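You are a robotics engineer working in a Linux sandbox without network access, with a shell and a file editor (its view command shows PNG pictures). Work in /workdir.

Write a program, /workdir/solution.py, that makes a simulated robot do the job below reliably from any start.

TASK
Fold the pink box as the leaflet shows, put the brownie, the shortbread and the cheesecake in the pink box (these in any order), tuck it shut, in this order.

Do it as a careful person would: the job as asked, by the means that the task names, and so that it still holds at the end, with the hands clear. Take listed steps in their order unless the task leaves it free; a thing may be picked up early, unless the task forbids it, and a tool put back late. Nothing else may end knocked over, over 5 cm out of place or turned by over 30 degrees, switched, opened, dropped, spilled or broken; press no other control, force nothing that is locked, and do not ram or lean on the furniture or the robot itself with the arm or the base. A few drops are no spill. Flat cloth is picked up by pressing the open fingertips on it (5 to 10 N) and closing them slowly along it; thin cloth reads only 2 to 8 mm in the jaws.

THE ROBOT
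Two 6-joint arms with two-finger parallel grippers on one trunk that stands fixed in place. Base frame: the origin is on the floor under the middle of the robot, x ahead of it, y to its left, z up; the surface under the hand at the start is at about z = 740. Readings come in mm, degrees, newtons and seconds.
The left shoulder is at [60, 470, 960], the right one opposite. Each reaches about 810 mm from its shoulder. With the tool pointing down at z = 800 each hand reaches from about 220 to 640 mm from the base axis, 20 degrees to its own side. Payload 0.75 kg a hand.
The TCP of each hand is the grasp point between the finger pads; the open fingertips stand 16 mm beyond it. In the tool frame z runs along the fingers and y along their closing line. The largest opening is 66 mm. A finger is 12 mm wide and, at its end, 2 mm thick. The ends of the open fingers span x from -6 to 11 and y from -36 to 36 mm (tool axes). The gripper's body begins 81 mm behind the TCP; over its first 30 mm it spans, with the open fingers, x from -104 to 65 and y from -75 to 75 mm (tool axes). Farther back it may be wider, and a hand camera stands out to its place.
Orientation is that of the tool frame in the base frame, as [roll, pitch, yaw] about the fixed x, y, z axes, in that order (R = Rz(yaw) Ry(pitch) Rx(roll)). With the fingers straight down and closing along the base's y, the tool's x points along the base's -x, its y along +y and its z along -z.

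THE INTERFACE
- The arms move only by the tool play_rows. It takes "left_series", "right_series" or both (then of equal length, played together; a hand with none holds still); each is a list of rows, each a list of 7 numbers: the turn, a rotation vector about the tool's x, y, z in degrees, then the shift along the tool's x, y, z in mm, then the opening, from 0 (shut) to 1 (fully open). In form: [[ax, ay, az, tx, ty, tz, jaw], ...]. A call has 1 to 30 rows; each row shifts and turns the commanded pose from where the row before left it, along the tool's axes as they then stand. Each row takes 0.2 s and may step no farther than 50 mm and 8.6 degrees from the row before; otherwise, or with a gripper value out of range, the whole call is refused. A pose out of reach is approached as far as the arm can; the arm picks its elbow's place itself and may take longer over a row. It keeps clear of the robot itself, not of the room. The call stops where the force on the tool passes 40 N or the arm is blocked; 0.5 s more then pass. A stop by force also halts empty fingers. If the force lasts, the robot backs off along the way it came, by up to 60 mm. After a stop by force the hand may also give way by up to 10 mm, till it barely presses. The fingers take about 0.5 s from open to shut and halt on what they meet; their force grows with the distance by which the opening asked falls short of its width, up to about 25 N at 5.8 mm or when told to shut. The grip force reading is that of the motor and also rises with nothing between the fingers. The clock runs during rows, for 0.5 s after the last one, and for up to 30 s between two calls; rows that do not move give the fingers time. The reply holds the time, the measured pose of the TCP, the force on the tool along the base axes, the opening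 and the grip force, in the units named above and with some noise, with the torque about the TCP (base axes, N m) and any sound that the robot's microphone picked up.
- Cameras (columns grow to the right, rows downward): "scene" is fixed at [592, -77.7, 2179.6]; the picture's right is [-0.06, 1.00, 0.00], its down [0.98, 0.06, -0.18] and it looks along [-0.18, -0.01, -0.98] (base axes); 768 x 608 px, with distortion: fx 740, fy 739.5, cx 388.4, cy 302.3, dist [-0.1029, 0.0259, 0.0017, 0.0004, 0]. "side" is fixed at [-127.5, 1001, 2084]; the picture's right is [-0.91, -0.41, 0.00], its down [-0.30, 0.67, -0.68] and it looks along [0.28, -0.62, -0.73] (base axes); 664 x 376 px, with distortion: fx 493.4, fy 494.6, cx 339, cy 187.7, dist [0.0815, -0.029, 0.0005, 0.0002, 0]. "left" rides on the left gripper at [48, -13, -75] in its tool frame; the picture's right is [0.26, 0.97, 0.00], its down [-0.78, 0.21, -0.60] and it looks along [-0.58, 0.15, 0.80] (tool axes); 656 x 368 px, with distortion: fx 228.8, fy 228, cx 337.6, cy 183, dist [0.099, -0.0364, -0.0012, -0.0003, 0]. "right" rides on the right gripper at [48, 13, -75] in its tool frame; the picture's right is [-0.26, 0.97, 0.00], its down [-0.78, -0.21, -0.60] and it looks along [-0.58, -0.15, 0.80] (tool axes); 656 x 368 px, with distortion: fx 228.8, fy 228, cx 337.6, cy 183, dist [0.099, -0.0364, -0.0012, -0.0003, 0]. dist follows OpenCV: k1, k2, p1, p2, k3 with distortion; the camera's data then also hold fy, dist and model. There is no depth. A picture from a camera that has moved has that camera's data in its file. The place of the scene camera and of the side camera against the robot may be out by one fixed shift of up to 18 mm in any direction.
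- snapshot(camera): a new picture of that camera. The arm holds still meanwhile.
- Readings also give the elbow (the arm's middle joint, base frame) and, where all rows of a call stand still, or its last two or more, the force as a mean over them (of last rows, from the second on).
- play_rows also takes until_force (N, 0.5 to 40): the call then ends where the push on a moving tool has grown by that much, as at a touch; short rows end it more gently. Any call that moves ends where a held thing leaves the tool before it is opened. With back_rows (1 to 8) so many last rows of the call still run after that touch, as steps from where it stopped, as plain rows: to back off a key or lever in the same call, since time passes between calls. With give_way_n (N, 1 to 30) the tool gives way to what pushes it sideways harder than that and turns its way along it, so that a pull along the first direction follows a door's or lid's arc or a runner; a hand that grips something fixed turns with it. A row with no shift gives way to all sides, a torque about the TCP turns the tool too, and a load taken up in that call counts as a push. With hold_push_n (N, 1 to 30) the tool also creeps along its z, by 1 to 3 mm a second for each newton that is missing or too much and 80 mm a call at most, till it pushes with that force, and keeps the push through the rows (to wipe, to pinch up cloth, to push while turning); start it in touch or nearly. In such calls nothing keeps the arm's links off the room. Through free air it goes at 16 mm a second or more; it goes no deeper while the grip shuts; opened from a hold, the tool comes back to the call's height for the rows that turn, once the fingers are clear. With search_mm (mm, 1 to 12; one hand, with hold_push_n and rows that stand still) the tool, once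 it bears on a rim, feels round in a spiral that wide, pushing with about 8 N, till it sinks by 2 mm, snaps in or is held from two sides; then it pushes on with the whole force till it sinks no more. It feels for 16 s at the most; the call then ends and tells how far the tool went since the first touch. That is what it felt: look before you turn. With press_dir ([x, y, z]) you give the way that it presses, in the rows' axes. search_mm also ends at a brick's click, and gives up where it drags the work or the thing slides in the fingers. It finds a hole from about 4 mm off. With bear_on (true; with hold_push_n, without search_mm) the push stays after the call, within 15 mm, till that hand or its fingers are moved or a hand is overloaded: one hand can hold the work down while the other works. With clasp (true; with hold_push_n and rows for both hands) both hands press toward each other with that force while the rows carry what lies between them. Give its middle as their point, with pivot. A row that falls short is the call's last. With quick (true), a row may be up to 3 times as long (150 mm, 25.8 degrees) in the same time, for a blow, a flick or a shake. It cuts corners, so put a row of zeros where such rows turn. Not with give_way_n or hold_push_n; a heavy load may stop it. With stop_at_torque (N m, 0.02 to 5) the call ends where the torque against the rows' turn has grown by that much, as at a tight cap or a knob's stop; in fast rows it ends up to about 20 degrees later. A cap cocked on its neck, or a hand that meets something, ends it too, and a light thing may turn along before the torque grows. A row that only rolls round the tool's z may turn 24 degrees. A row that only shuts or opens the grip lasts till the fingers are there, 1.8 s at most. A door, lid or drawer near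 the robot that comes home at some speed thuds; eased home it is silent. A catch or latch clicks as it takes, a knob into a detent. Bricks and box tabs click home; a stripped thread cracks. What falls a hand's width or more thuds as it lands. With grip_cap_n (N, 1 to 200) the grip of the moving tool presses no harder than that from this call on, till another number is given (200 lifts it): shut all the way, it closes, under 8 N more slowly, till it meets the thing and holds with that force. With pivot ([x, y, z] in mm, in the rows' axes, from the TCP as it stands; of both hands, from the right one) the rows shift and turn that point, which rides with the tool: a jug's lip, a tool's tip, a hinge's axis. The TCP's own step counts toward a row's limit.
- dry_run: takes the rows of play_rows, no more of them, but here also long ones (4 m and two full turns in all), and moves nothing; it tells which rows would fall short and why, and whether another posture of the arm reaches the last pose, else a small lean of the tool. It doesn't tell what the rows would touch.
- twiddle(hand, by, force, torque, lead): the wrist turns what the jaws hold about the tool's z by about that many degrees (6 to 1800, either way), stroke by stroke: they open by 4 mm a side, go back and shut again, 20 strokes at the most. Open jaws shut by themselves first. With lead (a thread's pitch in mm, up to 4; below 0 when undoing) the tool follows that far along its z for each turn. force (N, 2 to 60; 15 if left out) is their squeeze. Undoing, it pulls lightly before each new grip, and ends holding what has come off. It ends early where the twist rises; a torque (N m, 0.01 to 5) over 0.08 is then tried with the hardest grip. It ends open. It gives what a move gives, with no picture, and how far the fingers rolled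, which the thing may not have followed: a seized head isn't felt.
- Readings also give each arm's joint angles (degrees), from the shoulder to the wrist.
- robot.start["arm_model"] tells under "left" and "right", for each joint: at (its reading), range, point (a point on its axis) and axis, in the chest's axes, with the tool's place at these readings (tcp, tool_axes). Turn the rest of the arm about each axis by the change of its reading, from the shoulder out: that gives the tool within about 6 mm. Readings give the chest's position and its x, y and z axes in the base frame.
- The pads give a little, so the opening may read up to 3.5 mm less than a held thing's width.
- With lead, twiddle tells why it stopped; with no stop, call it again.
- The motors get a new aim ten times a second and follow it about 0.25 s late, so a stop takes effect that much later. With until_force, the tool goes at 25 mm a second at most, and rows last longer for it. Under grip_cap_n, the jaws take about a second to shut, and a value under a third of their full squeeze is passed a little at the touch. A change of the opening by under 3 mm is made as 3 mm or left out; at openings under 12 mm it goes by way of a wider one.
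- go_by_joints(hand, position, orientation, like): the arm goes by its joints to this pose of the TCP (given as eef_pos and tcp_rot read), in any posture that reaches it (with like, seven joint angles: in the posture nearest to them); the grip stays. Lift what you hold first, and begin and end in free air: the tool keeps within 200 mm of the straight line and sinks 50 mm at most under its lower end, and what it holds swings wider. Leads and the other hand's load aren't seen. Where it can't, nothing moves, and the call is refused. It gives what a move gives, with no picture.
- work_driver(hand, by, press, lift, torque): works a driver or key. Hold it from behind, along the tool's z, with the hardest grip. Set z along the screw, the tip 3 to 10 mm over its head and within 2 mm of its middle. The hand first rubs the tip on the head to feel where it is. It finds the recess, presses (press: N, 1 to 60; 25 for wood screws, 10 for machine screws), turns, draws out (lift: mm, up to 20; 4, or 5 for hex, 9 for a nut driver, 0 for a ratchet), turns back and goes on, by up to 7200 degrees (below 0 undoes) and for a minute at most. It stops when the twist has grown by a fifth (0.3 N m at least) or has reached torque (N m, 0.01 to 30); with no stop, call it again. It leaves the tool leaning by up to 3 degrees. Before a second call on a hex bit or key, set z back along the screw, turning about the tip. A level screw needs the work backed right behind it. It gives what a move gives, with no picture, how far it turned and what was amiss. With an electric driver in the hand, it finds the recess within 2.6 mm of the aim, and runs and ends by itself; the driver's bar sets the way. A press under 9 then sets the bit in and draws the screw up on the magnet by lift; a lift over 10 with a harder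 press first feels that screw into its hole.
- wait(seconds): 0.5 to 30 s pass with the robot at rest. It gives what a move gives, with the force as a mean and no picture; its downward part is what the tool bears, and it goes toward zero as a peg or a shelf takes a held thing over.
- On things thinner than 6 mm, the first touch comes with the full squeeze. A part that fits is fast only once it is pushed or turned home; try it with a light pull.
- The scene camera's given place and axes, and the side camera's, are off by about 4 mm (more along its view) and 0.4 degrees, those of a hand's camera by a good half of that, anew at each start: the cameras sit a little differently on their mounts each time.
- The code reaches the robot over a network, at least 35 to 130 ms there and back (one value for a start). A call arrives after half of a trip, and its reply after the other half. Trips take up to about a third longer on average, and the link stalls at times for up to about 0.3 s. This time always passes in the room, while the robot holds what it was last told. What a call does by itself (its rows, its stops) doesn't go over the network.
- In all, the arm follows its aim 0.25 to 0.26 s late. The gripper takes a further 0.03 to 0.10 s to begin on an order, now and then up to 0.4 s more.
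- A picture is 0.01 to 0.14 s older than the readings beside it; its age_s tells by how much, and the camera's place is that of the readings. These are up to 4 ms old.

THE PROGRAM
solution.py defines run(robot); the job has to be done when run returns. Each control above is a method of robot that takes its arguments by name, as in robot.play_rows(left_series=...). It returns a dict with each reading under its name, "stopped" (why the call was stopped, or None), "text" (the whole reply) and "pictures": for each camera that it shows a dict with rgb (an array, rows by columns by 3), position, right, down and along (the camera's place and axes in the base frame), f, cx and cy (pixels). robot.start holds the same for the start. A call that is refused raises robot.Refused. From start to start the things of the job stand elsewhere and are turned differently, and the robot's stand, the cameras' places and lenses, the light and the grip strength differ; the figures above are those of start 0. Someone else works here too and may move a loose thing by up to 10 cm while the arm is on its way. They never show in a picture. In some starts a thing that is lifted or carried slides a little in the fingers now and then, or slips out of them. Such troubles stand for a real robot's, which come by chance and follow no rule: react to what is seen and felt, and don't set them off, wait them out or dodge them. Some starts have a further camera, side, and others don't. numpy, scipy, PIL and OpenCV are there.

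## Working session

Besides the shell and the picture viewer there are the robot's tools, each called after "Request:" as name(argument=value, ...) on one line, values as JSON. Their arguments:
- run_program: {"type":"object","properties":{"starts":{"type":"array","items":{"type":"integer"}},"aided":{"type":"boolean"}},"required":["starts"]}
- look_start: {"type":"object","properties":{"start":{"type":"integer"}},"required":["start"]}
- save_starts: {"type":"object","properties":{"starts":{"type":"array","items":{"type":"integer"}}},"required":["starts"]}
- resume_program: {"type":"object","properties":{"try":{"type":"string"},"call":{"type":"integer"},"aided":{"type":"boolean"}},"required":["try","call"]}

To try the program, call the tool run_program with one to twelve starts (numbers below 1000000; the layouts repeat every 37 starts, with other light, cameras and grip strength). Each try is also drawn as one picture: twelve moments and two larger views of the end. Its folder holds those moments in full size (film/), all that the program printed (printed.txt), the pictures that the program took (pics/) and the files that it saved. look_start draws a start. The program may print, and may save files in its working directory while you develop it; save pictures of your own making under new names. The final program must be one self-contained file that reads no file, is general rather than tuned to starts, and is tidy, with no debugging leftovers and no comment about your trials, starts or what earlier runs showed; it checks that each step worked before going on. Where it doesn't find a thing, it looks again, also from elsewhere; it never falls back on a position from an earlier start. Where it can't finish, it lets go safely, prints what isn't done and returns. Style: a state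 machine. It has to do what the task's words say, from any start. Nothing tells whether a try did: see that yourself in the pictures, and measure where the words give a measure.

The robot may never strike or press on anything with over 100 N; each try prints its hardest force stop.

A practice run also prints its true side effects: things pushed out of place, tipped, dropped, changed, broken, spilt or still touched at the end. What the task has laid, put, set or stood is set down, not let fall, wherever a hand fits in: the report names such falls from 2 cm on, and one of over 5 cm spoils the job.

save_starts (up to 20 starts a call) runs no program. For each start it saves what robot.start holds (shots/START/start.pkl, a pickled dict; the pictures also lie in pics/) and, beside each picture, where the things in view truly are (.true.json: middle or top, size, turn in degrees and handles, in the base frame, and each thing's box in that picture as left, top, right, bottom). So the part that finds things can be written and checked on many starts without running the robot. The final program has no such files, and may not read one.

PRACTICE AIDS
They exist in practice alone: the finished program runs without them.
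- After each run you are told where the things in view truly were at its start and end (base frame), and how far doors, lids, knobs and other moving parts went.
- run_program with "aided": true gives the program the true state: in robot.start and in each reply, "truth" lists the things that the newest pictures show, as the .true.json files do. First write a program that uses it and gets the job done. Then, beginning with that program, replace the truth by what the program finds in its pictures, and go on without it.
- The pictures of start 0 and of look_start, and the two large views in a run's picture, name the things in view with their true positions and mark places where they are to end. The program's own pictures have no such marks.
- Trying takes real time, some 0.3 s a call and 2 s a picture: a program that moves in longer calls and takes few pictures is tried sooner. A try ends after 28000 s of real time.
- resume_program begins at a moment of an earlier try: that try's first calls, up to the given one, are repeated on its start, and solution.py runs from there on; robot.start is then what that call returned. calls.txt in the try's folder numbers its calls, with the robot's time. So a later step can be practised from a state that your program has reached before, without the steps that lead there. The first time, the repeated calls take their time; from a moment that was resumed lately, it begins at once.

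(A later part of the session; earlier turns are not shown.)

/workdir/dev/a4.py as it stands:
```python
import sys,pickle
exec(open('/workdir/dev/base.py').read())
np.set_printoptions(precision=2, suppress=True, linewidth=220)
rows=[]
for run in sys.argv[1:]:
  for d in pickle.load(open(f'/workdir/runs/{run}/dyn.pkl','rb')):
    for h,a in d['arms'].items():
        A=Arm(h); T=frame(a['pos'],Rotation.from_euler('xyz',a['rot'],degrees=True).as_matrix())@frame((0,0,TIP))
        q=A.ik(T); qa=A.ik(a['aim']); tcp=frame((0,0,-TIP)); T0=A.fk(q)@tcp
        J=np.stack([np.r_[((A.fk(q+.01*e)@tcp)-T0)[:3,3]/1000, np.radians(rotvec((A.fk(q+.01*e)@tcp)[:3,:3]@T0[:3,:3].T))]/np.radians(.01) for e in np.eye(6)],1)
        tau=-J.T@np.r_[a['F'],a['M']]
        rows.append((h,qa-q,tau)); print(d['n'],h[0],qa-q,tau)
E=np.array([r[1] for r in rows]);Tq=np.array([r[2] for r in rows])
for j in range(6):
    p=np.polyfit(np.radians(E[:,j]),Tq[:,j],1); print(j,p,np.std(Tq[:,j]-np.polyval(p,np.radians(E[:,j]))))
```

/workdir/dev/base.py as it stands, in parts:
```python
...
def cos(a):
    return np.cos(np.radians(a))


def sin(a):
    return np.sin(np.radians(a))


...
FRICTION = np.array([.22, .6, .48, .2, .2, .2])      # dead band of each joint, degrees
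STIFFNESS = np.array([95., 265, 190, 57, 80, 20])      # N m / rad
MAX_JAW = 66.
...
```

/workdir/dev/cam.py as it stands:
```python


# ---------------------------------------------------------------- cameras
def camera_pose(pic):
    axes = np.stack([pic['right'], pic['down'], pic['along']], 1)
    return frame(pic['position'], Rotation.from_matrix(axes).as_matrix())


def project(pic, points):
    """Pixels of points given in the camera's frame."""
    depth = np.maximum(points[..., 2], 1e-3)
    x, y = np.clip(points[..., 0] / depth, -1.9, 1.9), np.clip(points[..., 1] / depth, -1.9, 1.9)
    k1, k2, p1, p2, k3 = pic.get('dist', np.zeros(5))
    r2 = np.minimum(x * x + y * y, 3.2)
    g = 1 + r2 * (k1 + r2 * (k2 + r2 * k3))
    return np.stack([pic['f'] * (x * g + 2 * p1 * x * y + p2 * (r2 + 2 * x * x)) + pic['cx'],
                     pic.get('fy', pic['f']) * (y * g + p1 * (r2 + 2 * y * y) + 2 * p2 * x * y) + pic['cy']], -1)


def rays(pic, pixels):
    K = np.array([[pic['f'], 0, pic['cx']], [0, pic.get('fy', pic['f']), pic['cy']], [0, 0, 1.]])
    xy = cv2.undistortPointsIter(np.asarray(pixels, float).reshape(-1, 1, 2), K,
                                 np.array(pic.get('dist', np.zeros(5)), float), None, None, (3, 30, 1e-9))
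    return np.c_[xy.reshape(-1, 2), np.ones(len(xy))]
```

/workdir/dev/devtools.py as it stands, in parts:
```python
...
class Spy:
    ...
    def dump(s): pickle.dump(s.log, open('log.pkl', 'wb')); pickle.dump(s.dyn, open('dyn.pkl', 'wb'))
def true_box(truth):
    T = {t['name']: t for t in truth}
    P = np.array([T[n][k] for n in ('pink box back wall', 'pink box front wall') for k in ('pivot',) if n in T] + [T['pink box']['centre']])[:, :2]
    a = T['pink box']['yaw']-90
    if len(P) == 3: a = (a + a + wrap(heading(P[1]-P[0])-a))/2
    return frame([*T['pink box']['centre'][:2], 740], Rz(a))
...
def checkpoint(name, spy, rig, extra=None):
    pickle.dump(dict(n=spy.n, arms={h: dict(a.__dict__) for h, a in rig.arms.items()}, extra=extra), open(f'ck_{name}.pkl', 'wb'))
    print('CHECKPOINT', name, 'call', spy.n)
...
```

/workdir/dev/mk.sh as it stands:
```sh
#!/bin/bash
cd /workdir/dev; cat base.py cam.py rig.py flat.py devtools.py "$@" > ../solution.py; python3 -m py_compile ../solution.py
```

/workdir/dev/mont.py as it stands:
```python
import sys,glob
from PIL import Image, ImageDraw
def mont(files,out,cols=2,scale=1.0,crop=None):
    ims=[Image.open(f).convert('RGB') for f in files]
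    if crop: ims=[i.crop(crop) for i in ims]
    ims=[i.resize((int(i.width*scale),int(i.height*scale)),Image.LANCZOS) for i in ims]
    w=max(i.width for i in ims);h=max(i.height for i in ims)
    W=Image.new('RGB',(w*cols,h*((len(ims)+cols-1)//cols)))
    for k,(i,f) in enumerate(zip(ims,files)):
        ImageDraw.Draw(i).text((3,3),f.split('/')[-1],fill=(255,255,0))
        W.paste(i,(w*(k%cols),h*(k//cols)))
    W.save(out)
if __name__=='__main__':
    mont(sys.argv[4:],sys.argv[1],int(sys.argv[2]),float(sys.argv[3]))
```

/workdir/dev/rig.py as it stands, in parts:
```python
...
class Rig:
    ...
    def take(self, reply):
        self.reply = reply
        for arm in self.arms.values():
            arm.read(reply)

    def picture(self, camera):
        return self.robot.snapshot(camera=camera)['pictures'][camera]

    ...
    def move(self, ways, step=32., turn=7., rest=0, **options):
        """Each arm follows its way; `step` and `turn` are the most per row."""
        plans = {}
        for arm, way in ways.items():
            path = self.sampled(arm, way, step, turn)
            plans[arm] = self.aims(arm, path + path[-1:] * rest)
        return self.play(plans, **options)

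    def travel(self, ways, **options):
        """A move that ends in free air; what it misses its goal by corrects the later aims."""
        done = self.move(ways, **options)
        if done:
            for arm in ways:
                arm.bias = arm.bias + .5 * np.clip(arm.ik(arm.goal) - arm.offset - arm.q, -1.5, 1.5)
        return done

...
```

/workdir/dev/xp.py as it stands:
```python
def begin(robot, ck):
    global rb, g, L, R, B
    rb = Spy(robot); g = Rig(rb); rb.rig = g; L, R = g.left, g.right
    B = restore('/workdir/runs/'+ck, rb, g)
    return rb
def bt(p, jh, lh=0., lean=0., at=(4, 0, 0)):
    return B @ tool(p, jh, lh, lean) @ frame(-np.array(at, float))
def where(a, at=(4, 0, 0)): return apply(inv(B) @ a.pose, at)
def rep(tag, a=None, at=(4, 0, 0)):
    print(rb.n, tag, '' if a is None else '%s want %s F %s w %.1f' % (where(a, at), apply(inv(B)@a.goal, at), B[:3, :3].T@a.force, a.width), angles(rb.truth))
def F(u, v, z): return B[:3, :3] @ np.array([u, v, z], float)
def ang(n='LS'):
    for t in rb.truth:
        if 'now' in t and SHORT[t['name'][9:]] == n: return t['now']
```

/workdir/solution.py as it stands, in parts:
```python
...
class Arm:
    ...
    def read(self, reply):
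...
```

```bash
cd /workdir; head -32 runs/012_start18/printed.txt; python3 dev/a4.py 012_start18 | grep ' r ' | head -42; python3 dev/mont.py /tmp/m.png 2 1.2 runs/012_start18/pics/*right.png
```

```text
[ 517.3 -229.1  740.5]
(0, 0, -20) [ 517.4 -229.2  740.5] [-5.1 -3.1 26.4]
(6, 0, -20) [ 517.5 -229.1  740.4] [-10.8  -2.4  27. ]
(0, 0, -20) [ 517.4 -229.2  740.4] [-2.1  0.2 26.6]
(-6, 0, -20) [ 517.4 -229.3  740.5] [ 6.8  1.8 27.8]
(0, 0, -20) [ 517.4 -229.2  740.4] [-2.  -0.3 27. ]
(0, 6, -20) [ 517.4 -229.3  740.4] [-0.6 -4.8 28.1]
(0, 0, -20) [ 517.4 -229.2  740.4] [-1.6 -1.  27.9]
(0, -6, -20) [ 517.4 -229.2  740.4] [-0.9  6.1 27.3]
(0, 0, -20) [ 517.4 -229.2  740.4] [-1.5 -0.3 26.8]
(0, 0, -12) [ 517.3 -229.1  740.5] [-2.2 -0.8 17.9]
(0, 0, -26) [ 517.5 -229.3  740.4] [ 1.6  0.1 32.9]
(0, 0, -6) [ 517.2 -229.1  740.5] [-6.4 -2.7 13.7]
56 near [ 59.1 -12.7   5.1] want [ 60. -10.   4.] F [3.  1.7 2.6] w 0.0  | [335, -12, 741] y-178 t0
57 hold [ 58.6 -12.5   3.7] want [ 60. -10.   3.] F [ 3.   0.8 16.7] w 0.0  | [335, -12, 741] y-178 t0
VAR 8 4 2 [7, 9, 11]
59 down [ -61.3 -150.5    0. ] want [ -60. -152.   -0.] F [-6.1  6.8 10.4] w 65.2  | [335, -13, 741] y-178 t0
60 in [ -62.8 -146.9    0.1] want [ -60. -143.   -0.] F [  7.2 -11.2   1.4] w 65.9  | [335, -13, 741] y-178 t0
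62 unload [ -62.3 -142.7    0.3] want [ -60. -143.   -0.] F [ 1.7 -4.3 -1.1] w 65.9  | [335, -13, 741] y-178 t0
63 up2 [ -62.4 -142.6    0.3] want [ -60.  -142.8    2. ] F [  6.9 -10.9  -3. ] w 65.9  | [335, -13, 741] y-178 t0
64 up4 [ -62.8 -142.3    0.8] want [ -60.  -142.5    4. ] F [  8.1 -12.2  -2.7] w 65.9  | [334, -13, 741] y-178 t0
65 up6 [ -63.1 -142.1    0.9] want [ -60.  -142.3    6. ] F [  6.9 -12.1  -3.9] w 65.9  | [334, -13, 741] y-178 t0
66 up9 [ -63.7 -141.     2.4] want [ -60.  -141.9    9. ] F [ 4.4 -8.1 -4.9] w 65.9 LS=2 | [334, -13, 741] y-179 t0
67 up12 [ -64.4 -140.6    3.7] want [ -60.  -141.5   12. ] F [  6.3 -10.1  -4.7] w 65.9 LS=4 | [333, -13, 741] y-179 t0
69 off [ -61.2 -154.7   14. ] want [ -60. -155.   14.] F [-8.4 10.3  1.8] w 65.9 LS=1 | [333, -13, 741] y-179 t0
VAR 8 4 4 [7, 9, 11]
71 down [ -61.4 -152.3    0.3] want [ -60. -152.   -0.] F [-4.2  4.6  8. ] w 65.9 LS=1 | [333, -13, 741] y-179 t0
72 in [ -60.5 -140.6    0.2] want [ -60. -143.   -0.] F [-2.8 -0.4  2.9] w 65.9 LS=1 | [333, -13, 741] y-179 t0
74 unload [ -60.5 -140.5    1.3] want [ -60. -143.   -0.] F [-6.4  3.1  0.1] w 65.9 LS=2 | [333, -13, 741] y-179 t0
75 up2 [ -60.5 -140.4    0.9] want [ -60.  -142.8    2. ] F [  4.9 -10.5  -1.9] w 65.9 LS=2 | [333, -13, 741] y-179 t0
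76 up4 [ -61.1 -140.     0.4] want [ -60.  -142.5    4. ] F [  8.1 -13.3  -2.2] w 65.9 LS=1 | [333, -13, 741] y-179 t0
77 up6 [ -61.3 -139.8    0.5] want [ -60.  -142.3    6. ] F [  6.3 -13.2  -3.6] w 65.9 LS=1 | [333, -13, 741] y-179 t0
39 r [-0.29  0.46  0.16 -0.82  0.07  0.09] [-0.    1.4   1.06 -0.    0.26 -0.06]
40 r [-0.32  2.03  0.93 -1.05 -0.34  0.31] [-0.04  9.04  3.42 -0.09 -0.79 -0.01]
41 r [-0.3   2.92  1.56 -1.05 -0.35  0.32] [ 0.22 12.46  4.57  0.02 -1.2   0.  ]
42 r [-1.18  2.63  1.01 -1.56 -1.18  0.32] [-1.36 11.71  2.93 -0.65 -2.25 -0.08]
43 r [-0.3   2.9   1.56 -1.05 -0.33  0.32] [-0.57 13.42  6.12 -0.26 -0.37 -0.01]
44 r [ 0.57  3.18  2.15 -0.54  0.48  0.33] [ 0.74 15.74  9.46  0.23  1.3   0.03]
45 r [-0.28  2.96  1.46 -1.11 -0.2   0.38] [-0.32 13.5   6.07 -0.2  -0.49 -0.01]
46 r [ 1.39  2.83  1.13 -0.14 -0.62  0.39] [ 2.07 13.75  5.91  0.63 -0.79 -0.02]
47 r [-0.28  2.96  1.46 -1.11 -0.2   0.38] [ 0.08 13.98  6.33 -0.06 -0.47  0.  ]
48 r [-1.92  3.15  1.65 -2.16  0.37  0.55] [-2.9  14.56  7.66 -1.2   0.4  -0.1 ]
49 r [-0.25  3.01  1.34 -1.18 -0.06  0.55] [-0.22 13.46  6.16 -0.13 -0.42 -0.  ]
50 r [-0.3   2.08  0.83 -1.11 -0.21  0.47] [-0.13  8.75  3.67 -0.08 -0.51 -0.02]
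51 r [-0.27  3.62  1.94 -1.11 -0.21  0.5 ] [ 0.31 17.18  8.72  0.04  0.12  0.02]
52 r [-0.26  1.28  0.62 -1.23 -0.53  0.56] [-0.22  5.69  1.   -0.14 -1.39 -0.05]
53 r [-0.28 -1.72  0.25 -1.24 -0.48  0.6 ] [-0.54 -1.31 -0.21 -0.27  0.35 -0.07]
54 r [-0.13 -1.46 -0.38 -1.24 -0.    0.65] [-0.3  -1.44 -0.64 -0.17  0.15 -0.07]
55 r [-0.09 -1.33 -0.36 -1.21 -0.02  0.67] [ 0.25 -1.31 -0.45  0.03  0.26 -0.08]
56 r [-0.13 -1.29 -0.32 -1.12 -0.03  0.61] [-0.36 -1.05 -0.42 -0.14  0.17 -0.05]
57 r [-0.09 -1.24 -0.3  -1.18 -0.03  0.67] [-0.18 -1.07 -0.36 -0.14  0.23 -0.05]
58 r [ 0.24  0.42  0.48 -0.45  0.01  0.39] [0.23 1.48 1.12 0.06 0.39 0.08]
59 r [ 0.14  0.69  0.92 -0.49 -0.81  0.08] [-0.08  4.24  0.45 -0.   -1.83 -0.01]
60 r [ 1.05 -0.35  0.88 -0.21  0.39  0.45] [1.25 3.51 4.3  0.35 2.69 0.04]
62 r [ 0.75 -0.69  0.32 -0.17 -0.06  0.1 ] [0.87 0.25 0.97 0.3  0.89 0.04]
63 r [ 0.77 -0.9   0.35 -0.18  0.52  0.14] [1.25 0.84 2.88 0.36 2.56 0.08]
64 r [ 0.79 -0.96  0.16 -0.18  0.77  0.19] [1.27 1.41 3.54 0.32 2.95 0.11]
65 r [ 0.78 -1.18  0.23 -0.11  0.86  0.16] [1.76 0.65 3.05 0.48 2.9  0.06]
66 r [ 0.8  -1.43  0.43 -0.15  0.54  0.15] [ 1.34 -0.79  1.47  0.47  2.06 -0.06]
67 r [ 0.84 -1.63  0.49 -0.14  0.54  0.19] [ 1.3  -0.2   2.28  0.38  2.55 -0.01]
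69 r [-0.33  0.08 -0.12 -0.55 -0.28 -0.03] [-0.38 -1.42 -3.02 -0.05 -2.64 -0.03]
70 r [ 0.3   0.53  0.18 -0.35  0.25  0.05] [0.41 1.29 0.85 0.16 0.19 0.05]
71 r [ 0.31  0.95  0.57 -0.47 -0.12 -0.17] [ 0.06  3.5   0.64 -0.03 -1.17 -0.02]
72 r [ 1.04 -0.2   1.    0.15 -0.15  0.14] [ 1.27  1.42  0.43  0.45 -0.25  0.02]
74 r [ 1.06 -0.63  0.8   0.17 -0.33  0.15] [ 1.44 -1.15 -1.77  0.61 -1.19 -0.07]
75 r [ 1.04 -0.82  0.71  0.22  0.43  0.16] [2.   1.15 2.72 0.67 2.26 0.01]
76 r [ 1.1  -1.    0.55  0.16  0.68  0.26] [1.76 1.82 3.86 0.55 3.09 0.03]
77 r [ 1.12 -1.15  0.48  0.15  0.9   0.3 ] [ 2.52  0.97  3.31  0.81  3.05 -0.01]
78 r [ 1.12 -1.35  0.44  0.16  0.99  0.3 ] [ 1.59  0.92  3.53  0.45  3.31 -0.05]
79 r [ 1.15 -1.5   0.36  0.18  0.95  0.31] [ 1.94 -0.39  2.39  0.66  2.81 -0.03]
81 r [-0.43 -0.15  0.24 -0.45 -0.35 -0.1 ] [ 0.22 -1.34 -2.81  0.11 -2.47 -0.06]
82 r [ 0.26 -0.29  1.44 -0.32 -0.7  -0.03] [-0.1   1.36  0.77 -0.07  0.07  0.02]
83 r [ 0.24  0.55  1.17 -0.23 -0.3  -0.05] [ 0.74  5.16  2.28  0.24 -0.31 -0.15]
84 r [ 2.09 -0.08  1.01  0.16  0.64  0.25] [ 2.76  5.18  4.59  0.92  2.2  -0.06]
```

View /tmp/m.png

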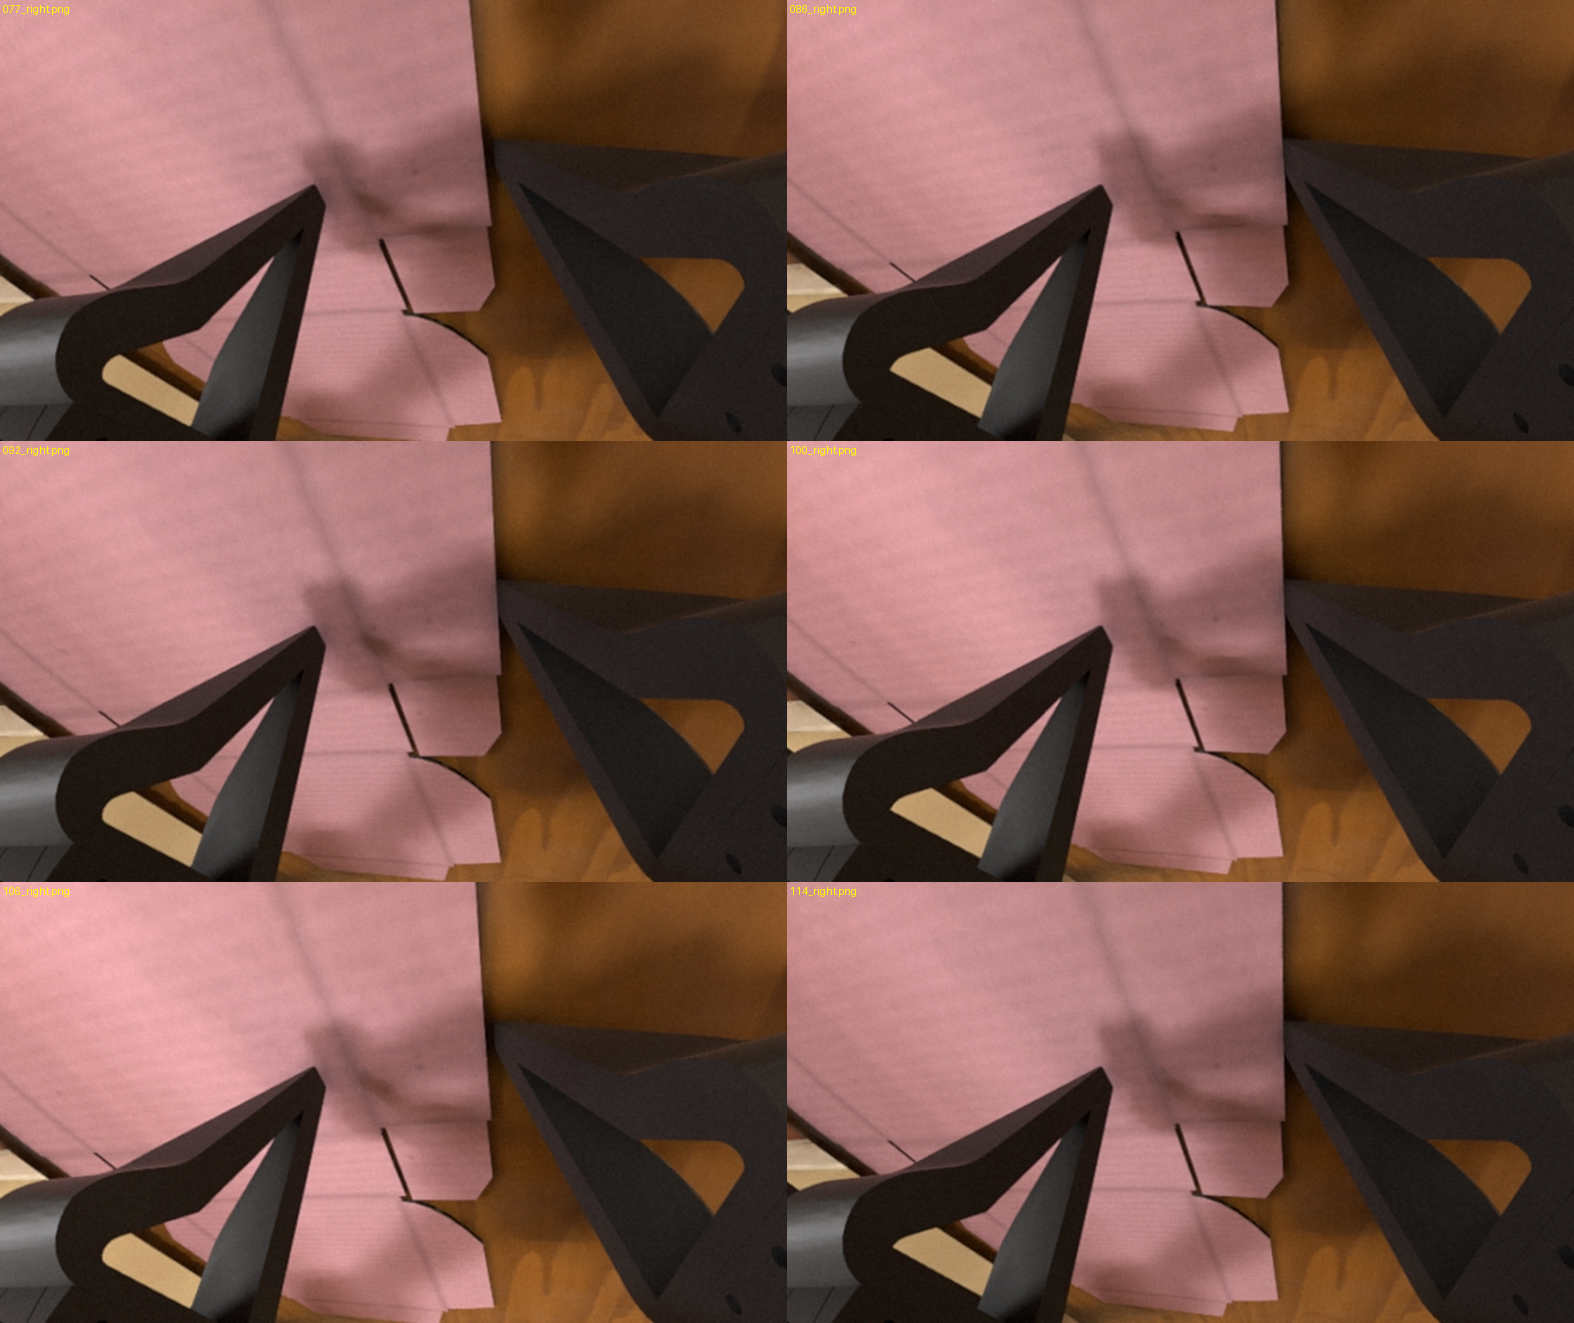

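```bash
cd /workdir; sed -i 's/STIFFNESS = np.array(\[95., 265, 190, 57, 80, 20\])/STIFFNESS = np.array([90., 280, 240, 55, 100, 20])/' dev/base.py
cat > dev/e9.py <<'E'
def run(robot):
    global B
    begin(robot, '009_start18/ck_cal.pkl')
    g.picture('scene')
    H = lambda z: bt([55, -10, z], 0, 180, 25, (-1, 0, 0))
    g.travel({L: [H(20)]}); g.move({L: [H(4)]}, step=5)
    g.move({L: [(H(3), 0, (0, 0, -16))]}, step=3); rep('hold', L, (-1, 0, 0))
    at = (4, 33, 0)
    P = lambda v, z, lean=8: bt([-60, v, z], 180, 90, lean, at)
    g.travel({R: [(P(-150, 30), 1.), P(-150, 10)]})
    g.move({R: [P(-150, 1), (P(-150, 0), 1, F(0, 0, -2)), (P(-143, 0), 1, F(0, 4, -2))]}, step=3); rep('in', R, at)
    A = lambda a, r=51., rad=4., tan=3.: (P(-91.5-r*cos(a), r*sin(a)), 1, F(0, rad*cos(a)+tan*sin(a), -rad*sin(a)+tan*cos(a)))
    for a in (5, 10, 15, 20, 30):
        g.move({R: [A(a)]}, step=2); rep('arc%d' % a, R, at)
    g.picture('right')
    g.move({R: [P(-155, 15)]}, step=5); rep('off', R, at)
    g.move({R: [P(-155, 3), P(-140, 3)]}, step=5); rep('under', R, at)
    for v, z in ((-135, 10), (-125, 20), (-110, 25), (-100, 28), (-93, 30)):
        g.move({R: [P(v, z)]}, step=3); rep('push', R, at)
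    g.picture('right')
    g.move({R: [P(-125, 30)]}, step=5); rep('back', R, at)
    g.take(rb.wait(seconds=5)); rep('wait')
    for v, z in ((-93, 36), (-84, 36), (-125, 36), (-75, 36), (-125, 36), (-68, 34), (-125, 36)):
        g.move({R: [P(v, z)]}, step=4); rep('push', R, at)
    g.picture('right'); g.picture('left')
    for i in range(2): g.take(rb.wait(seconds=15)); rep('wait')
    checkpoint('ls', rb, g, B)
    rb.dump()
E
dev/mk.sh xp.py e9.py
```

```text
(no output)
```

Request:
resume_program(try="009_start18", call=37, aided=true)

```text
start 18: the program ran to its end; ended at 141 s after 33 calls; force stops 0; side effects: treat box is still touched; picture: runs/013_start18/film.png
truly, at the start (base frame, mm): pink box middle [335.0, -12.0, 741.0], turned -178.0 degrees; brownie middle [355.0, 224.0, 751.0], turned -164.0 degrees; pink box inside top [335.0, -14.0, 743.0], turned -178.0 degrees; shortbread middle [318.0, 339.0, 749.0], turned 163.0 degrees; cheesecake middle [488.0, 273.0, 751.0], turned -134.0 degrees; pink box right side middle [218.0, -16.0, 741.0], turned to 0.0 degrees (shut 90.0, open 0.0); pink box back wall middle [339.0, -135.0, 741.0], turned to -0.0 degrees (shut 90.0, open 0.0); pink box right back ear middle [222.0, -138.0, 741.0], turned to 0.0 degrees (shut 90.0, open 0.0); pink box front wall middle [331.0, 110.0, 741.0], turned to -0.0 degrees (shut 90.0, open 0.0); pink box right front ear middle [214.0, 106.0, 741.0], turned to -0.0 degrees (shut 90.0, open 0.0); pink box left side middle [452.0, -8.0, 741.0], turned to 0.0 degrees (shut 90.0, open 0.0); pink box wall top middle [330.0, 139.0, 741.0], turned to -0.0 degrees (shut 90.0, open 0.0); pink box left back ear middle [456.0, -130.0, 741.0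], turned to 0.0 degrees (shut 90.0, open 0.0); pink box inner wall middle [329.0, 167.0, 741.0], turned to 0.0 degrees (shut 90.0, open 0.0); pink box left front ear middle [447.0, 114.0, 741.0], turned to -0.0 degrees (shut 90.0, open 0.0); pink box lid middle [343.0, -251.0, 741.0], turned to 0.0 degrees (shut 90.0, open 0.0)
truly, at the end (base frame, mm): pink box middle [333.0, -13.0, 741.0], turned -179.0 degrees; brownie middle [355.0, 224.0, 751.0], turned -164.0 degrees; pink box inside top [334.0, -15.0, 743.0], turned -179.0 degrees; shortbread middle [318.0, 339.0, 749.0], turned 163.0 degrees; cheesecake middle [488.0, 273.0, 751.0], turned -134.0 degrees; pink box front wall middle [331.0, 109.0, 742.0], turned to 0.0 degrees (shut 90.0, open 0.0); pink box left side middle [451.0, -11.0, 742.0], turned to 0.9 degrees (shut 90.0, open 0.0); pink box left back ear middle [453.0, -133.0, 742.0], turned to -0.0 degrees (shut 90.0, open 0.0); pink box wall top middle [330.0, 138.0, 742.0], turned to -0.0 degrees (shut 90.0, open 0.0); pink box inner wall middle [330.0, 166.0, 742.0], turned to -0.0 degrees (shut 90.0, open 0.0); pink box left front ear middle [448.0, 111.0, 742.0], turned to 0.0 degrees (shut 90.0, open 0.0); pink box back wall middle [336.0, -136.0, 741.0], turned to 0.0 degrees (shut 90.0, open 0.0); pink box right side middle [216.0, -16.0, 742.0], turned to 0.0 degrees (shut 90.0, open 0.0); pink box right front ear middle [214.0, 107.0, 742.0], turned to 0.0 degrees (shut 90.0, open 0.0); pink box left lid wing middle [446.0, -254.0, 742.0], turned to 0.0 degrees (shut 90.0, open 0.0); pink box lid middle [338.0, -253.0, 742.0], turned to -0.0 degrees (shut 90.0, open 0.0)
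truly, parts that move: pink box right side turns from 90 (shut) to 0 (open) degrees: 0 at the start, 0 to 0 on the way, 0 at the end; pink box back wall turns from 90 (shut) to 0 (open) degrees: -0 at the start, -0 to -0 on the way, 0 at the end; pink box right back ear turns from 90 (shut) to 0 (open) degrees: 0 at the start, 0 to 0 on the way, 0 at the end; pink box front wall turns from 90 (shut) to 0 (open) degrees: -0 at the start, -0 to -0 on the way, 0 at the end; pink box right front ear turns from 90 (shut) to 0 (open) degrees: -0 at the start, -0 to -0 on the way, 0 at the end; pink box left side turns from 90 (shut) to 0 (open) degrees: 0 at the start, 0 to 4.7 on the way, 0.9 at the end; pink box wall top turns from 90 (shut) to 0 (open) degrees: -0 at the start, -0 to -0 on the way, -0 at the end; pink box left back ear turns from 90 (shut) to 0 (open) degrees: 0 at the start, 0 to 0 on the way, -0 at the end
nt [ -60. -143.   -0.] F [  6.1 -11.2   1. ] w 65.9  | [335, -12, 741] y-178 t0
44 arc5 [ -60.2 -140.8    1.1] want [ -60.  -142.3    4.4] F [ 1.8 -7.4 -3.9] w 65.9 LS=1 | [334, -13, 741] y-179 t0
45 arc10 [ -60.6 -140.6    4.7] want [ -60.  -141.7    8.9] F [  7.4 -13.4  -4.8] w 65.9 LS=5 | [333, -13, 741] y-179 t0
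46 arc15 [ -50.4 -128.7    8.6] want [ -60.  -140.8   13.2] F [ 8.4 -9.8 -2.7] w 65.9 LS=1 | [333, -13, 741] y-179 t0
47 arc20 [ -51.9 -126.7   12.4] want [ -60.  -139.4   17.4] F [ 8.4 -9.5 -2.8] w 65.9 LS=1 | [333, -13, 741] y-179 t0
48 arc30 [ -53.4 -123.8   19.1] want [ -60.  -135.7   25.5] F [ 5.5 -7.1 -2.7] w 65.9 LS=1 | [333, -13, 741] y-179 t0
50 off [ -59.6 -155.7   15.6] want [ -60. -155.   15.] F [-7.4  9.1  1.7] w 65.9 LS=1 | [333, -13, 741] y-179 t0
51 under [ -60.7 -144.4   -0. ] want [ -60. -140.    3.] F [  7.9 -10.8  -2.1] w 65.9 LS=1 | [333, -13, 741] y-179 t0
52 push [ -59.4 -137.2    5.7] want [ -60. -135.   10.] F [ 6.8 -8.9 -4.1] w 65.9 LS=1 | [333, -13, 741] y-179 t0
53 push [ -59.5 -126.7   15.9] want [ -60. -125.   20.] F [ 8.  -9.9 -2.5] w 65.9 LS=1 | [333, -13, 741] y-179 t0
54 push [ -59.4 -111.9   21.5] want [ -60. -110.   25.] F [ 6.9 -8.5 -2.1] w 65.9 LS=1 | [333, -13, 741] y-179 t0
55 push [ -59.  -101.7   25.2] want [ -60. -100.   28.] F [ 6.8 -8.3 -2.3] w 65.9 LS=1 | [333, -13, 741] y-179 t0
56 push [-59.2 -94.8  26.8] want [-60. -93.  30.] F [ 5.9 -7.5 -2.6] w 65.9 LS=1 | [333, -13, 741] y-179 t0
58 back [ -58.2 -125.3   30.9] want [ -60. -125.   30.] F [-8.1  8.7  1. ] w 65.9 LS=1 | [333, -13, 741] y-179 t0
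59 wait  LS=1 | [333, -13, 741] y-179 t0
60 push [-58.8 -95.2  33.3] want [-60. -93.  36.] F [ 7.  -7.9 -2.2] w 65.9 LS=1 | [333, -13, 741] y-179 t0
61 push [-59.4 -86.6  33.6] want [-60. -84.  36.] F [ 6.5 -6.6 -1.6] w 65.9 LS=1 | [333, -13, 741] y-179 t0
62 push [ -57.4 -125.4   36.6] want [ -60. -125.   36.] F [-5.7  7.1  0.4] w 65.9 LS=1 | [333, -13, 741] y-179 t0
63 push [-59.6 -77.2  32.9] want [-60. -75.  36.] F [ 6.7 -6.7 -2.3] w 65.9 LS=1 | [333, -13, 741] y-179 t0
64 push [ -58.8 -125.4   36.5] want [ -60. -125.   36.] F [-5.6  8.2  0.8] w 65.9 LS=1 | [333, -13, 741] y-179 t0
65 push [-59.6 -71.5  32.5] want [-60. -68.  34.] F [ 5.6 -6.1 -1.7] w 65.9 LS=1 | [333, -13, 741] y-179 t0
66 push [ -58.6 -125.9   37.4] want [ -60. -125.   36.] F [-5.4  8.1  0.7] w 65.9 LS=1 | [333, -13, 741] y-179 t0
69 wait  LS=1 | [333, -13, 741] y-179 t0
70 wait  LS=1 | [333, -13, 741] y-179 t0
CHECKPOINT ls call 70
```

```bash
cd /workdir; cat > dev/e9.py <<'E'
def run(robot):
    global B
    begin(robot, '009_start18/ck_cal.pkl')
    g.picture('scene')
    H = lambda z: bt([55, -10, z], 0, 180, 25, (-1, 0, 0))
    g.travel({L: [H(20)]}); g.move({L: [H(4)]}, step=5)
    g.move({L: [(H(3), 0, (0, 0, -22))]}, step=4); rep('hold', L, (-1, 0, 0))
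    at = (4, 33, 0)
    P = lambda v, z, lean=8: bt([-60, v, z], 180, 90, lean, at)
    for rad, step in ((3, 8), (5, 8), (8, 8), (11, 8)):
        B0 = B; B = true_box(rb.truth); B = B0
        g.travel({R: [(P(-150, 30), 1.), P(-150, 10)]})
        A = lambda a, r=51., tan=3.: (P(-91.5-r*cos(a), r*sin(a)), 1, F(0, rad*cos(a)+tan*sin(a), -rad*sin(a)+tan*cos(a)))
        g.move({R: [P(-150, 1), (P(-150, 0), 1, F(0, 0, -2)), (P(-143, 0), 1, F(0, rad, -2))]}, step=3); rep('in %d' % rad, R, at)
        g.move({R: [A(a) for a in (5, 12, 20, 28)]}, step=step); rep('arc', R, at)
        if (ang() or 0) > 8: break
    g.picture('right')
    g.move({R: [P(-155, 15)]}, step=5); rep('off', R, at)
    if (ang() or 0) > 4:
        g.move({R: [P(-155, 3), P(-140, 3)]}, step=5); rep('under', R, at)
        for v, z in ((-135, 10), (-125, 20), (-110, 25), (-100, 28), (-93, 30)):
            g.move({R: [P(v, z)]}, step=3); rep('push', R, at)
        g.picture('right')
        g.move({R: [P(-125, 30)]}, step=5); rep('back', R, at)
        g.take(rb.wait(seconds=5)); rep('wait')
        for v, z in ((-93, 36), (-84, 36), (-125, 36), (-75, 36), (-125, 36), (-68, 34), (-125, 36)):
            g.move({R: [P(v, z)]}, step=4); rep('push', R, at)
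        g.picture('right'); g.picture('left')
        for i in range(2): g.take(rb.wait(seconds=15)); rep('wait')
    checkpoint('ls', rb, g, B)
    rb.dump()
E
dev/mk.sh xp.py e9.py
```

```text
(no output)
```

Request:
resume_program(try="009_start18", call=37, aided=true)

```text
start 18: the program ran to its end; ended at 81 s after 18 calls; force stops 0; side effects: treat box is still touched; picture: runs/014_start18/film.png
truly, at the start (base frame, mm): pink box middle [335.0, -12.0, 741.0], turned -178.0 degrees; brownie middle [355.0, 224.0, 751.0], turned -164.0 degrees; pink box inside top [335.0, -14.0, 743.0], turned -178.0 degrees; shortbread middle [318.0, 339.0, 749.0], turned 163.0 degrees; cheesecake middle [488.0, 273.0, 751.0], turned -134.0 degrees; pink box right side middle [218.0, -16.0, 741.0], turned to 0.0 degrees (shut 90.0, open 0.0); pink box back wall middle [339.0, -135.0, 741.0], turned to -0.0 degrees (shut 90.0, open 0.0); pink box right back ear middle [222.0, -138.0, 741.0], turned to 0.0 degrees (shut 90.0, open 0.0); pink box front wall middle [331.0, 110.0, 741.0], turned to -0.0 degrees (shut 90.0, open 0.0); pink box right front ear middle [214.0, 106.0, 741.0], turned to -0.0 degrees (shut 90.0, open 0.0); pink box left side middle [452.0, -8.0, 741.0], turned to 0.0 degrees (shut 90.0, open 0.0); pink box wall top middle [330.0, 139.0, 741.0], turned to -0.0 degrees (shut 90.0, open 0.0); pink box left back ear middle [456.0, -130.0, 741.0], turned to 0.0 degrees (shut 90.0, open 0.0); pink box inner wall middle [329.0, 167.0, 741.0], turned to 0.0 degrees (shut 90.0, open 0.0); pink box left front ear middle [447.0, 114.0, 741.0], turned to -0.0 degrees (shut 90.0, open 0.0); pink box lid middle [343.0, -251.0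, 741.0], turned to 0.0 degrees (shut 90.0, open 0.0)
truly, at the end (base frame, mm): pink box middle [329.0, -15.0, 741.0], turned 179.0 degrees; brownie middle [355.0, 224.0, 751.0], turned -164.0 degrees; pink box inside top [329.0, -16.0, 743.0], turned 179.0 degrees; shortbread middle [318.0, 339.0, 749.0], turned 163.0 degrees; cheesecake middle [488.0, 273.0, 751.0], turned -134.0 degrees; pink box left side middle [446.0, -17.0, 742.0], turned to 0.1 degrees (shut 90.0, open 0.0); pink box front wall middle [331.0, 107.0, 742.0], turned to 0.1 degrees (shut 90.0, open 0.0); pink box left back ear middle [444.0, -139.0, 742.0], turned to 0.0 degrees (shut 90.0, open 0.0); pink box wall top middle [332.0, 136.0, 742.0], turned to -0.0 degrees (shut 90.0, open 0.0); pink box inner wall middle [332.0, 165.0, 742.0], turned to -0.0 degrees (shut 90.0, open 0.0); pink box left front ear middle [448.0, 105.0, 742.0], turned to 0.0 degrees (shut 90.0, open 0.0); pink box right side middle [212.0, -13.0, 742.0], turned to 0.1 degrees (shut 90.0, open 0.0); pink box right front ear middle [214.0, 110.0, 742.0], turned to 0.0 degrees (shut 90.0, open 0.0); pink box back wall middle [327.0, -137.0, 742.0], turned to 0.0 degrees (shut 90.0, open 0.0); pink box left lid wing middle [431.0, -260.0, 742.0], turned to 0.0 degrees (shut 90.0, open 0.0); pink box right back ear middle [210.0, -134.0, 742.0], turned to 0.0 degrees (shut 90.0, open 0.0)
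truly, parts that move: pink box right side turns from 90 (shut) to 0 (open) degrees: 0 at the start, 0 to 0.1 on the way, 0.1 at the end; pink box back wall turns from 90 (shut) to 0 (open) degrees: -0 at the start, -0 to -0 on the way, 0 at the end; pink box right back ear turns from 90 (shut) to 0 (open) degrees: 0 at the start, 0 to 0 on the way, 0 at the end; pink box front wall turns from 90 (shut) to 0 (open) degrees: -0 at the start, -0 to 0.1 on the way, 0.1 at the end; pink box right front ear turns from 90 (shut) to 0 (open) degrees: -0 at the start, -0 to -0 on the way, 0 at the end; pink box left side turns from 90 (shut) to 0 (open) degrees: 0 at the start, 0 to 0.2 on the way, 0.1 at the end; pink box wall top turns from 90 (shut) to 0 (open) degrees: -0 at the start, -0 to -0 on the way, -0 at the end; pink box left back ear turns from 90 (shut) to 0 (open) degrees: 0 at the start, 0 to 0 on the way, 0 at the end
41 hold [ 55.3 -11.4   3.5] want [ 55. -10.   3.] F [ 6.7  4.3 26.5] w 0.0  | [335, -12, 741] y-178 t0
43 in 3 [ -60.7 -145.1    0.1] want [ -60. -143.   -0.] F [  6.8 -10.5   0.7] w 65.9  | [335, -12, 741] y-178 t0
44 arc [ -51.4 -125.9   19.9] want [ -60.  -136.5   23.9] F [ 8.5 -8.8 -2.2] w 65.9  | [335, -13, 741] y-178 t0
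46 in 5 [ -59.6 -143.4    0.1] want [ -60. -143.   -0.] F [  4.9 -11.9   1.8] w 65.9  | [335, -13, 741] y-178 t0
47 arc [ -48.5 -118.4   17.6] want [ -60.  -136.5   23.9] F [ 8.2 -8.8 -2.7] w 65.9  | [334, -13, 741] y-179 t0
49 in 8 [ -57.6 -141.3    0.1] want [ -60. -143.   -0.] F [  3.4 -12.8   1.2] w 65.9  | [334, -13, 741] y-179 t0
50 arc [ -40.9 -110.6   15.9] want [ -60.  -136.5   23.9] F [ 8.3 -7.8 -2.6] w 65.9  | [332, -14, 741] y-180 t0
52 in 11 [ -54.1 -138.1    0.2] want [ -60. -143.   -0.] F [  4.  -13.4   0.2] w 65.9  | [332, -14, 741] y-180 t0
53 arc [ -35.8 -101.3   12.5] want [ -60.  -136.5   23.9] F [ 9.  -8.4 -2.6] w 65.9  | [329, -15, 741] y179 t0
55 off [ -54.8 -155.    17.8] want [ -60. -155.   15.] F [-7.9 10.3  0.9] w 65.9  | [329, -15, 741] y179 t0
CHECKPOINT ls call 55
```

```bash
cd /workdir; sed -i 's/H = lambda z: bt(\[55, -10, z\], 0, 180, 25, (-1, 0, 0))/H = lambda z: bt([-55, 40, z], 20, 200, 30, (-1, 0, 0))/; s/bt(\[-60, v, z\], 180/bt([-55, v, z], 180/; s/for rad, step in ((3, 8), (5, 8), (8, 8), (11, 8))/for rad, step in ((4, 3), (7, 3), (10, 3), (7, 1))/' dev/e9.py; dev/mk.sh xp.py e9.py
```

```text
(no output)
```

Request:
resume_program(try="009_start18", call=37, aided=true)

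```text
start 18: the program crashed; ended at 52 s after 1 calls; force stops 0; side effects: none; picture: runs/015_start18/film.png
truly, at the start (base frame, mm): pink box middle [335.0, -12.0, 741.0], turned -178.0 degrees; brownie middle [355.0, 224.0, 751.0], turned -164.0 degrees; pink box inside top [335.0, -14.0, 743.0], turned -178.0 degrees; shortbread middle [318.0, 339.0, 749.0], turned 163.0 degrees; cheesecake middle [488.0, 273.0, 751.0], turned -134.0 degrees; pink box right side middle [218.0, -16.0, 741.0], turned to 0.0 degrees (shut 90.0, open 0.0); pink box back wall middle [339.0, -135.0, 741.0], turned to -0.0 degrees (shut 90.0, open 0.0); pink box right back ear middle [222.0, -138.0, 741.0], turned to 0.0 degrees (shut 90.0, open 0.0); pink box front wall middle [331.0, 110.0, 741.0], turned to -0.0 degrees (shut 90.0, open 0.0); pink box right front ear middle [214.0, 106.0, 741.0], turned to -0.0 degrees (shut 90.0, open 0.0); pink box left side middle [452.0, -8.0, 741.0], turned to 0.0 degrees (shut 90.0, open 0.0); pink box wall top middle [330.0, 139.0, 741.0], turned to -0.0 degrees (shut 90.0, open 0.0); pink box left back ear middle [456.0, -130.0, 741.0], turned to 0.0 degrees (shut 90.0, open 0.0); pink box inner wall middle [329.0, 167.0, 741.0], turned to 0.0 degrees (shut 90.0, open 0.0); pink box left front ear middle [447.0, 114.0, 741.0], turned to -0.0 degrees (shut 90.0, open 0.0); pink box lid middle [343.0, -251.0, 741.0], turned to 0.0 degrees (shut 90.0, open 0.0)
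truly, at the end (base frame, mm): pink box middle [335.0, -12.0, 741.0], turned -178.0 degrees; brownie middle [355.0, 224.0, 751.0], turned -164.0 degrees; pink box inside top [335.0, -14.0, 743.0], turned -178.0 degrees; shortbread middle [318.0, 339.0, 749.0], turned 163.0 degrees; cheesecake middle [488.0, 273.0, 751.0], turned -134.0 degrees; pink box lid middle [343.0, -251.0, 741.0], turned to 0.0 degrees (shut 90.0, open 0.0); pink box inner wall middle [329.0, 167.0, 741.0], turned to 0.0 degrees (shut 90.0, open 0.0); pink box right lid wing middle [236.0, -259.0, 741.0], turned to 0.0 degrees (shut 90.0, open 0.0); pink box lid flap middle [346.0, -364.0, 741.0], turned to 0.0 degrees (shut 90.0, open 0.0); pink box wall top middle [330.0, 139.0, 741.0], turned to -0.0 degrees (shut 90.0, open 0.0); pink box back wall middle [339.0, -135.0, 741.0], turned to -0.0 degrees (shut 90.0, open 0.0); pink box left lid wing middle [450.0, -251.0, 741.0], turned to 0.0 degrees (shut 90.0, open 0.0); pink box front wall middle [331.0, 110.0, 741.0], turned to -0.0 degrees (shut 90.0, open 0.0); pink box right back ear middle [222.0, -138.0, 741.0], turned to 0.0 degrees (shut 90.0, open 0.0); pink box left back ear middle [456.0, -130.0, 741.0], turned to 0.0 degrees (shut 90.0, open 0.0); pink box left front ear middle [447.0, 114.0, 741.0], turned to -0.0 degrees (shut 90.0, open 0.0)
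truly, parts that move: pink box right side turns from 90 (shut) to 0 (open) degrees: 0 at the start, 0 to 0 on the way, 0 at the end; pink box back wall turns from 90 (shut) to 0 (open) degrees: -0 at the start, -0 to -0 on the way, -0 at the end; pink box right back ear turns from 90 (shut) to 0 (open) degrees: 0 at the start, 0 to 0 on the way, 0 at the end; pink box front wall turns from 90 (shut) to 0 (open) degrees: -0 at the start, -0 to -0 on the way, -0 at the end; pink box right front ear turns from 90 (shut) to 0 (open) degrees: -0 at the start, -0 to -0 on the way, -0 at the end; pink box left side turns from 90 (shut) to 0 (open) degrees: 0 at the start, 0 to 0 on the way, 0 at the end; pink box wall top turns from 90 (shut) to 0 (open) degrees: -0 at the start, -0 to -0 on the way, -0 at the end; pink box left back ear turns from 90 (shut) to 0 (open) degrees: 0 at the start, 0 to 0 on the way, 0 at the end
Traceback (most recent call last):
  File "solution.py", line 438, in run
    g.travel({L: [H(20)]}); g.move({L: [H(4)]}, step=5)
    ~~~~~~~~^^^^^^^^^^^^^^
  File "solution.py", line 287, in travel
    done = self.move(ways, **options)
  File "solution.py", line 282, in move
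    plans[arm] = self.aims(arm, path + path[-1:] * rest)
                 ~~~~~~~~~^^^^^^^^^^^^^^^^^^^^^^^^^^^^^^
  File "solution.py", line 233, in aims
    raise Trouble('the %s arm cannot reach %s' % (arm.name, np.round(T[:3, 3])))
<run_path>.Trouble: the left arm cannot reach [295. -67. 761.]
```

```bash
cd /workdir; cat > dev/mock.py <<'E'
"""Kinematic stand-in: runs solution.py with arms that follow exactly, to catch unreachable poses and slips of the pen."""
import sys,pickle,runpy,io,contextlib,os,re
import numpy as np
from scipy.spatial.transform import Rotation as Ro
src=open('/workdir/solution.py').read(); ck=re.findall(r"begin\(robot, '([^']*)'",src)
st=pickle.load(open('/workdir/shots/18/start.pkl','rb'))
import json
truth=json.load(open('/workdir/shots/18/pics/000_scene.true.json'))['things']
class M:
    Refused=RuntimeError
    def __init__(s):
        s.T={}; s.w={}; s.t=0
        d=pickle.load(open('/workdir/runs/'+ck[-1],'rb'))
        for h in ('left','right'):
            T=d['arms'][h]['aim'].copy(); T[:3,3]-=16*T[:3,2]; s.T[h]=T; s.w[h]=d['arms'][h]['jaw']*66
        s.start=dict(st); s.start.update(s.rd())
    def rd(s):
        r=dict(stopped=None,text='',time_s=s.t,truth=truth,pictures=st['pictures'])
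        for h in s.T: r.update({h+'_eef_pos':s.T[h][:3,3].tolist(),h+'_tcp_rot':Ro.from_matrix(s.T[h][:3,:3]).as_euler('xyz',degrees=True).tolist(),h+'_grip_width':s.w[h],h+'_force':[0,0,0],h+'_ft_torque':[0,0,0],h+'_joint angles':[0]*7,h+'_gripper_force':0})
        return r
    def play_rows(s,**k):
        for h in s.T:
            for r in k.get(h+'_series',[]):
                D=np.eye(4); D[:3,:3]=Ro.from_rotvec(np.radians(r[:3])).as_matrix(); D[:3,3]=r[3:6]; s.T[h]=s.T[h]@D; s.w[h]=66*r[6]
        return s.rd()
    def snapshot(s,camera): return s.rd()
    def wait(s,seconds): return s.rd()
os.chdir('/tmp'); f=io.StringIO()
try:
    with contextlib.redirect_stdout(f): runpy.run_path('/workdir/solution.py')['run'](M())
    print('mock ok')
finally:
    out=f.getvalue().split('\n'); print('\n'.join(l for l in out if '-v' in sys.argv or 'reach' in l or l.startswith('#')))
E
sed -i 's/bt(\[-55, 40, z\], 20, 200, 30, (-1, 0, 0))/bt([-55, 40, z], 200, 200, 30, (10, 0, 0))/; s/rep(.hold., L, (-1, 0, 0))/rep("hold", L, (10, 0, 0))/' dev/e9.py; dev/mk.sh xp.py e9.py; python3 dev/mock.py 2>&1 | tail -3
```

```text
mock ok
```

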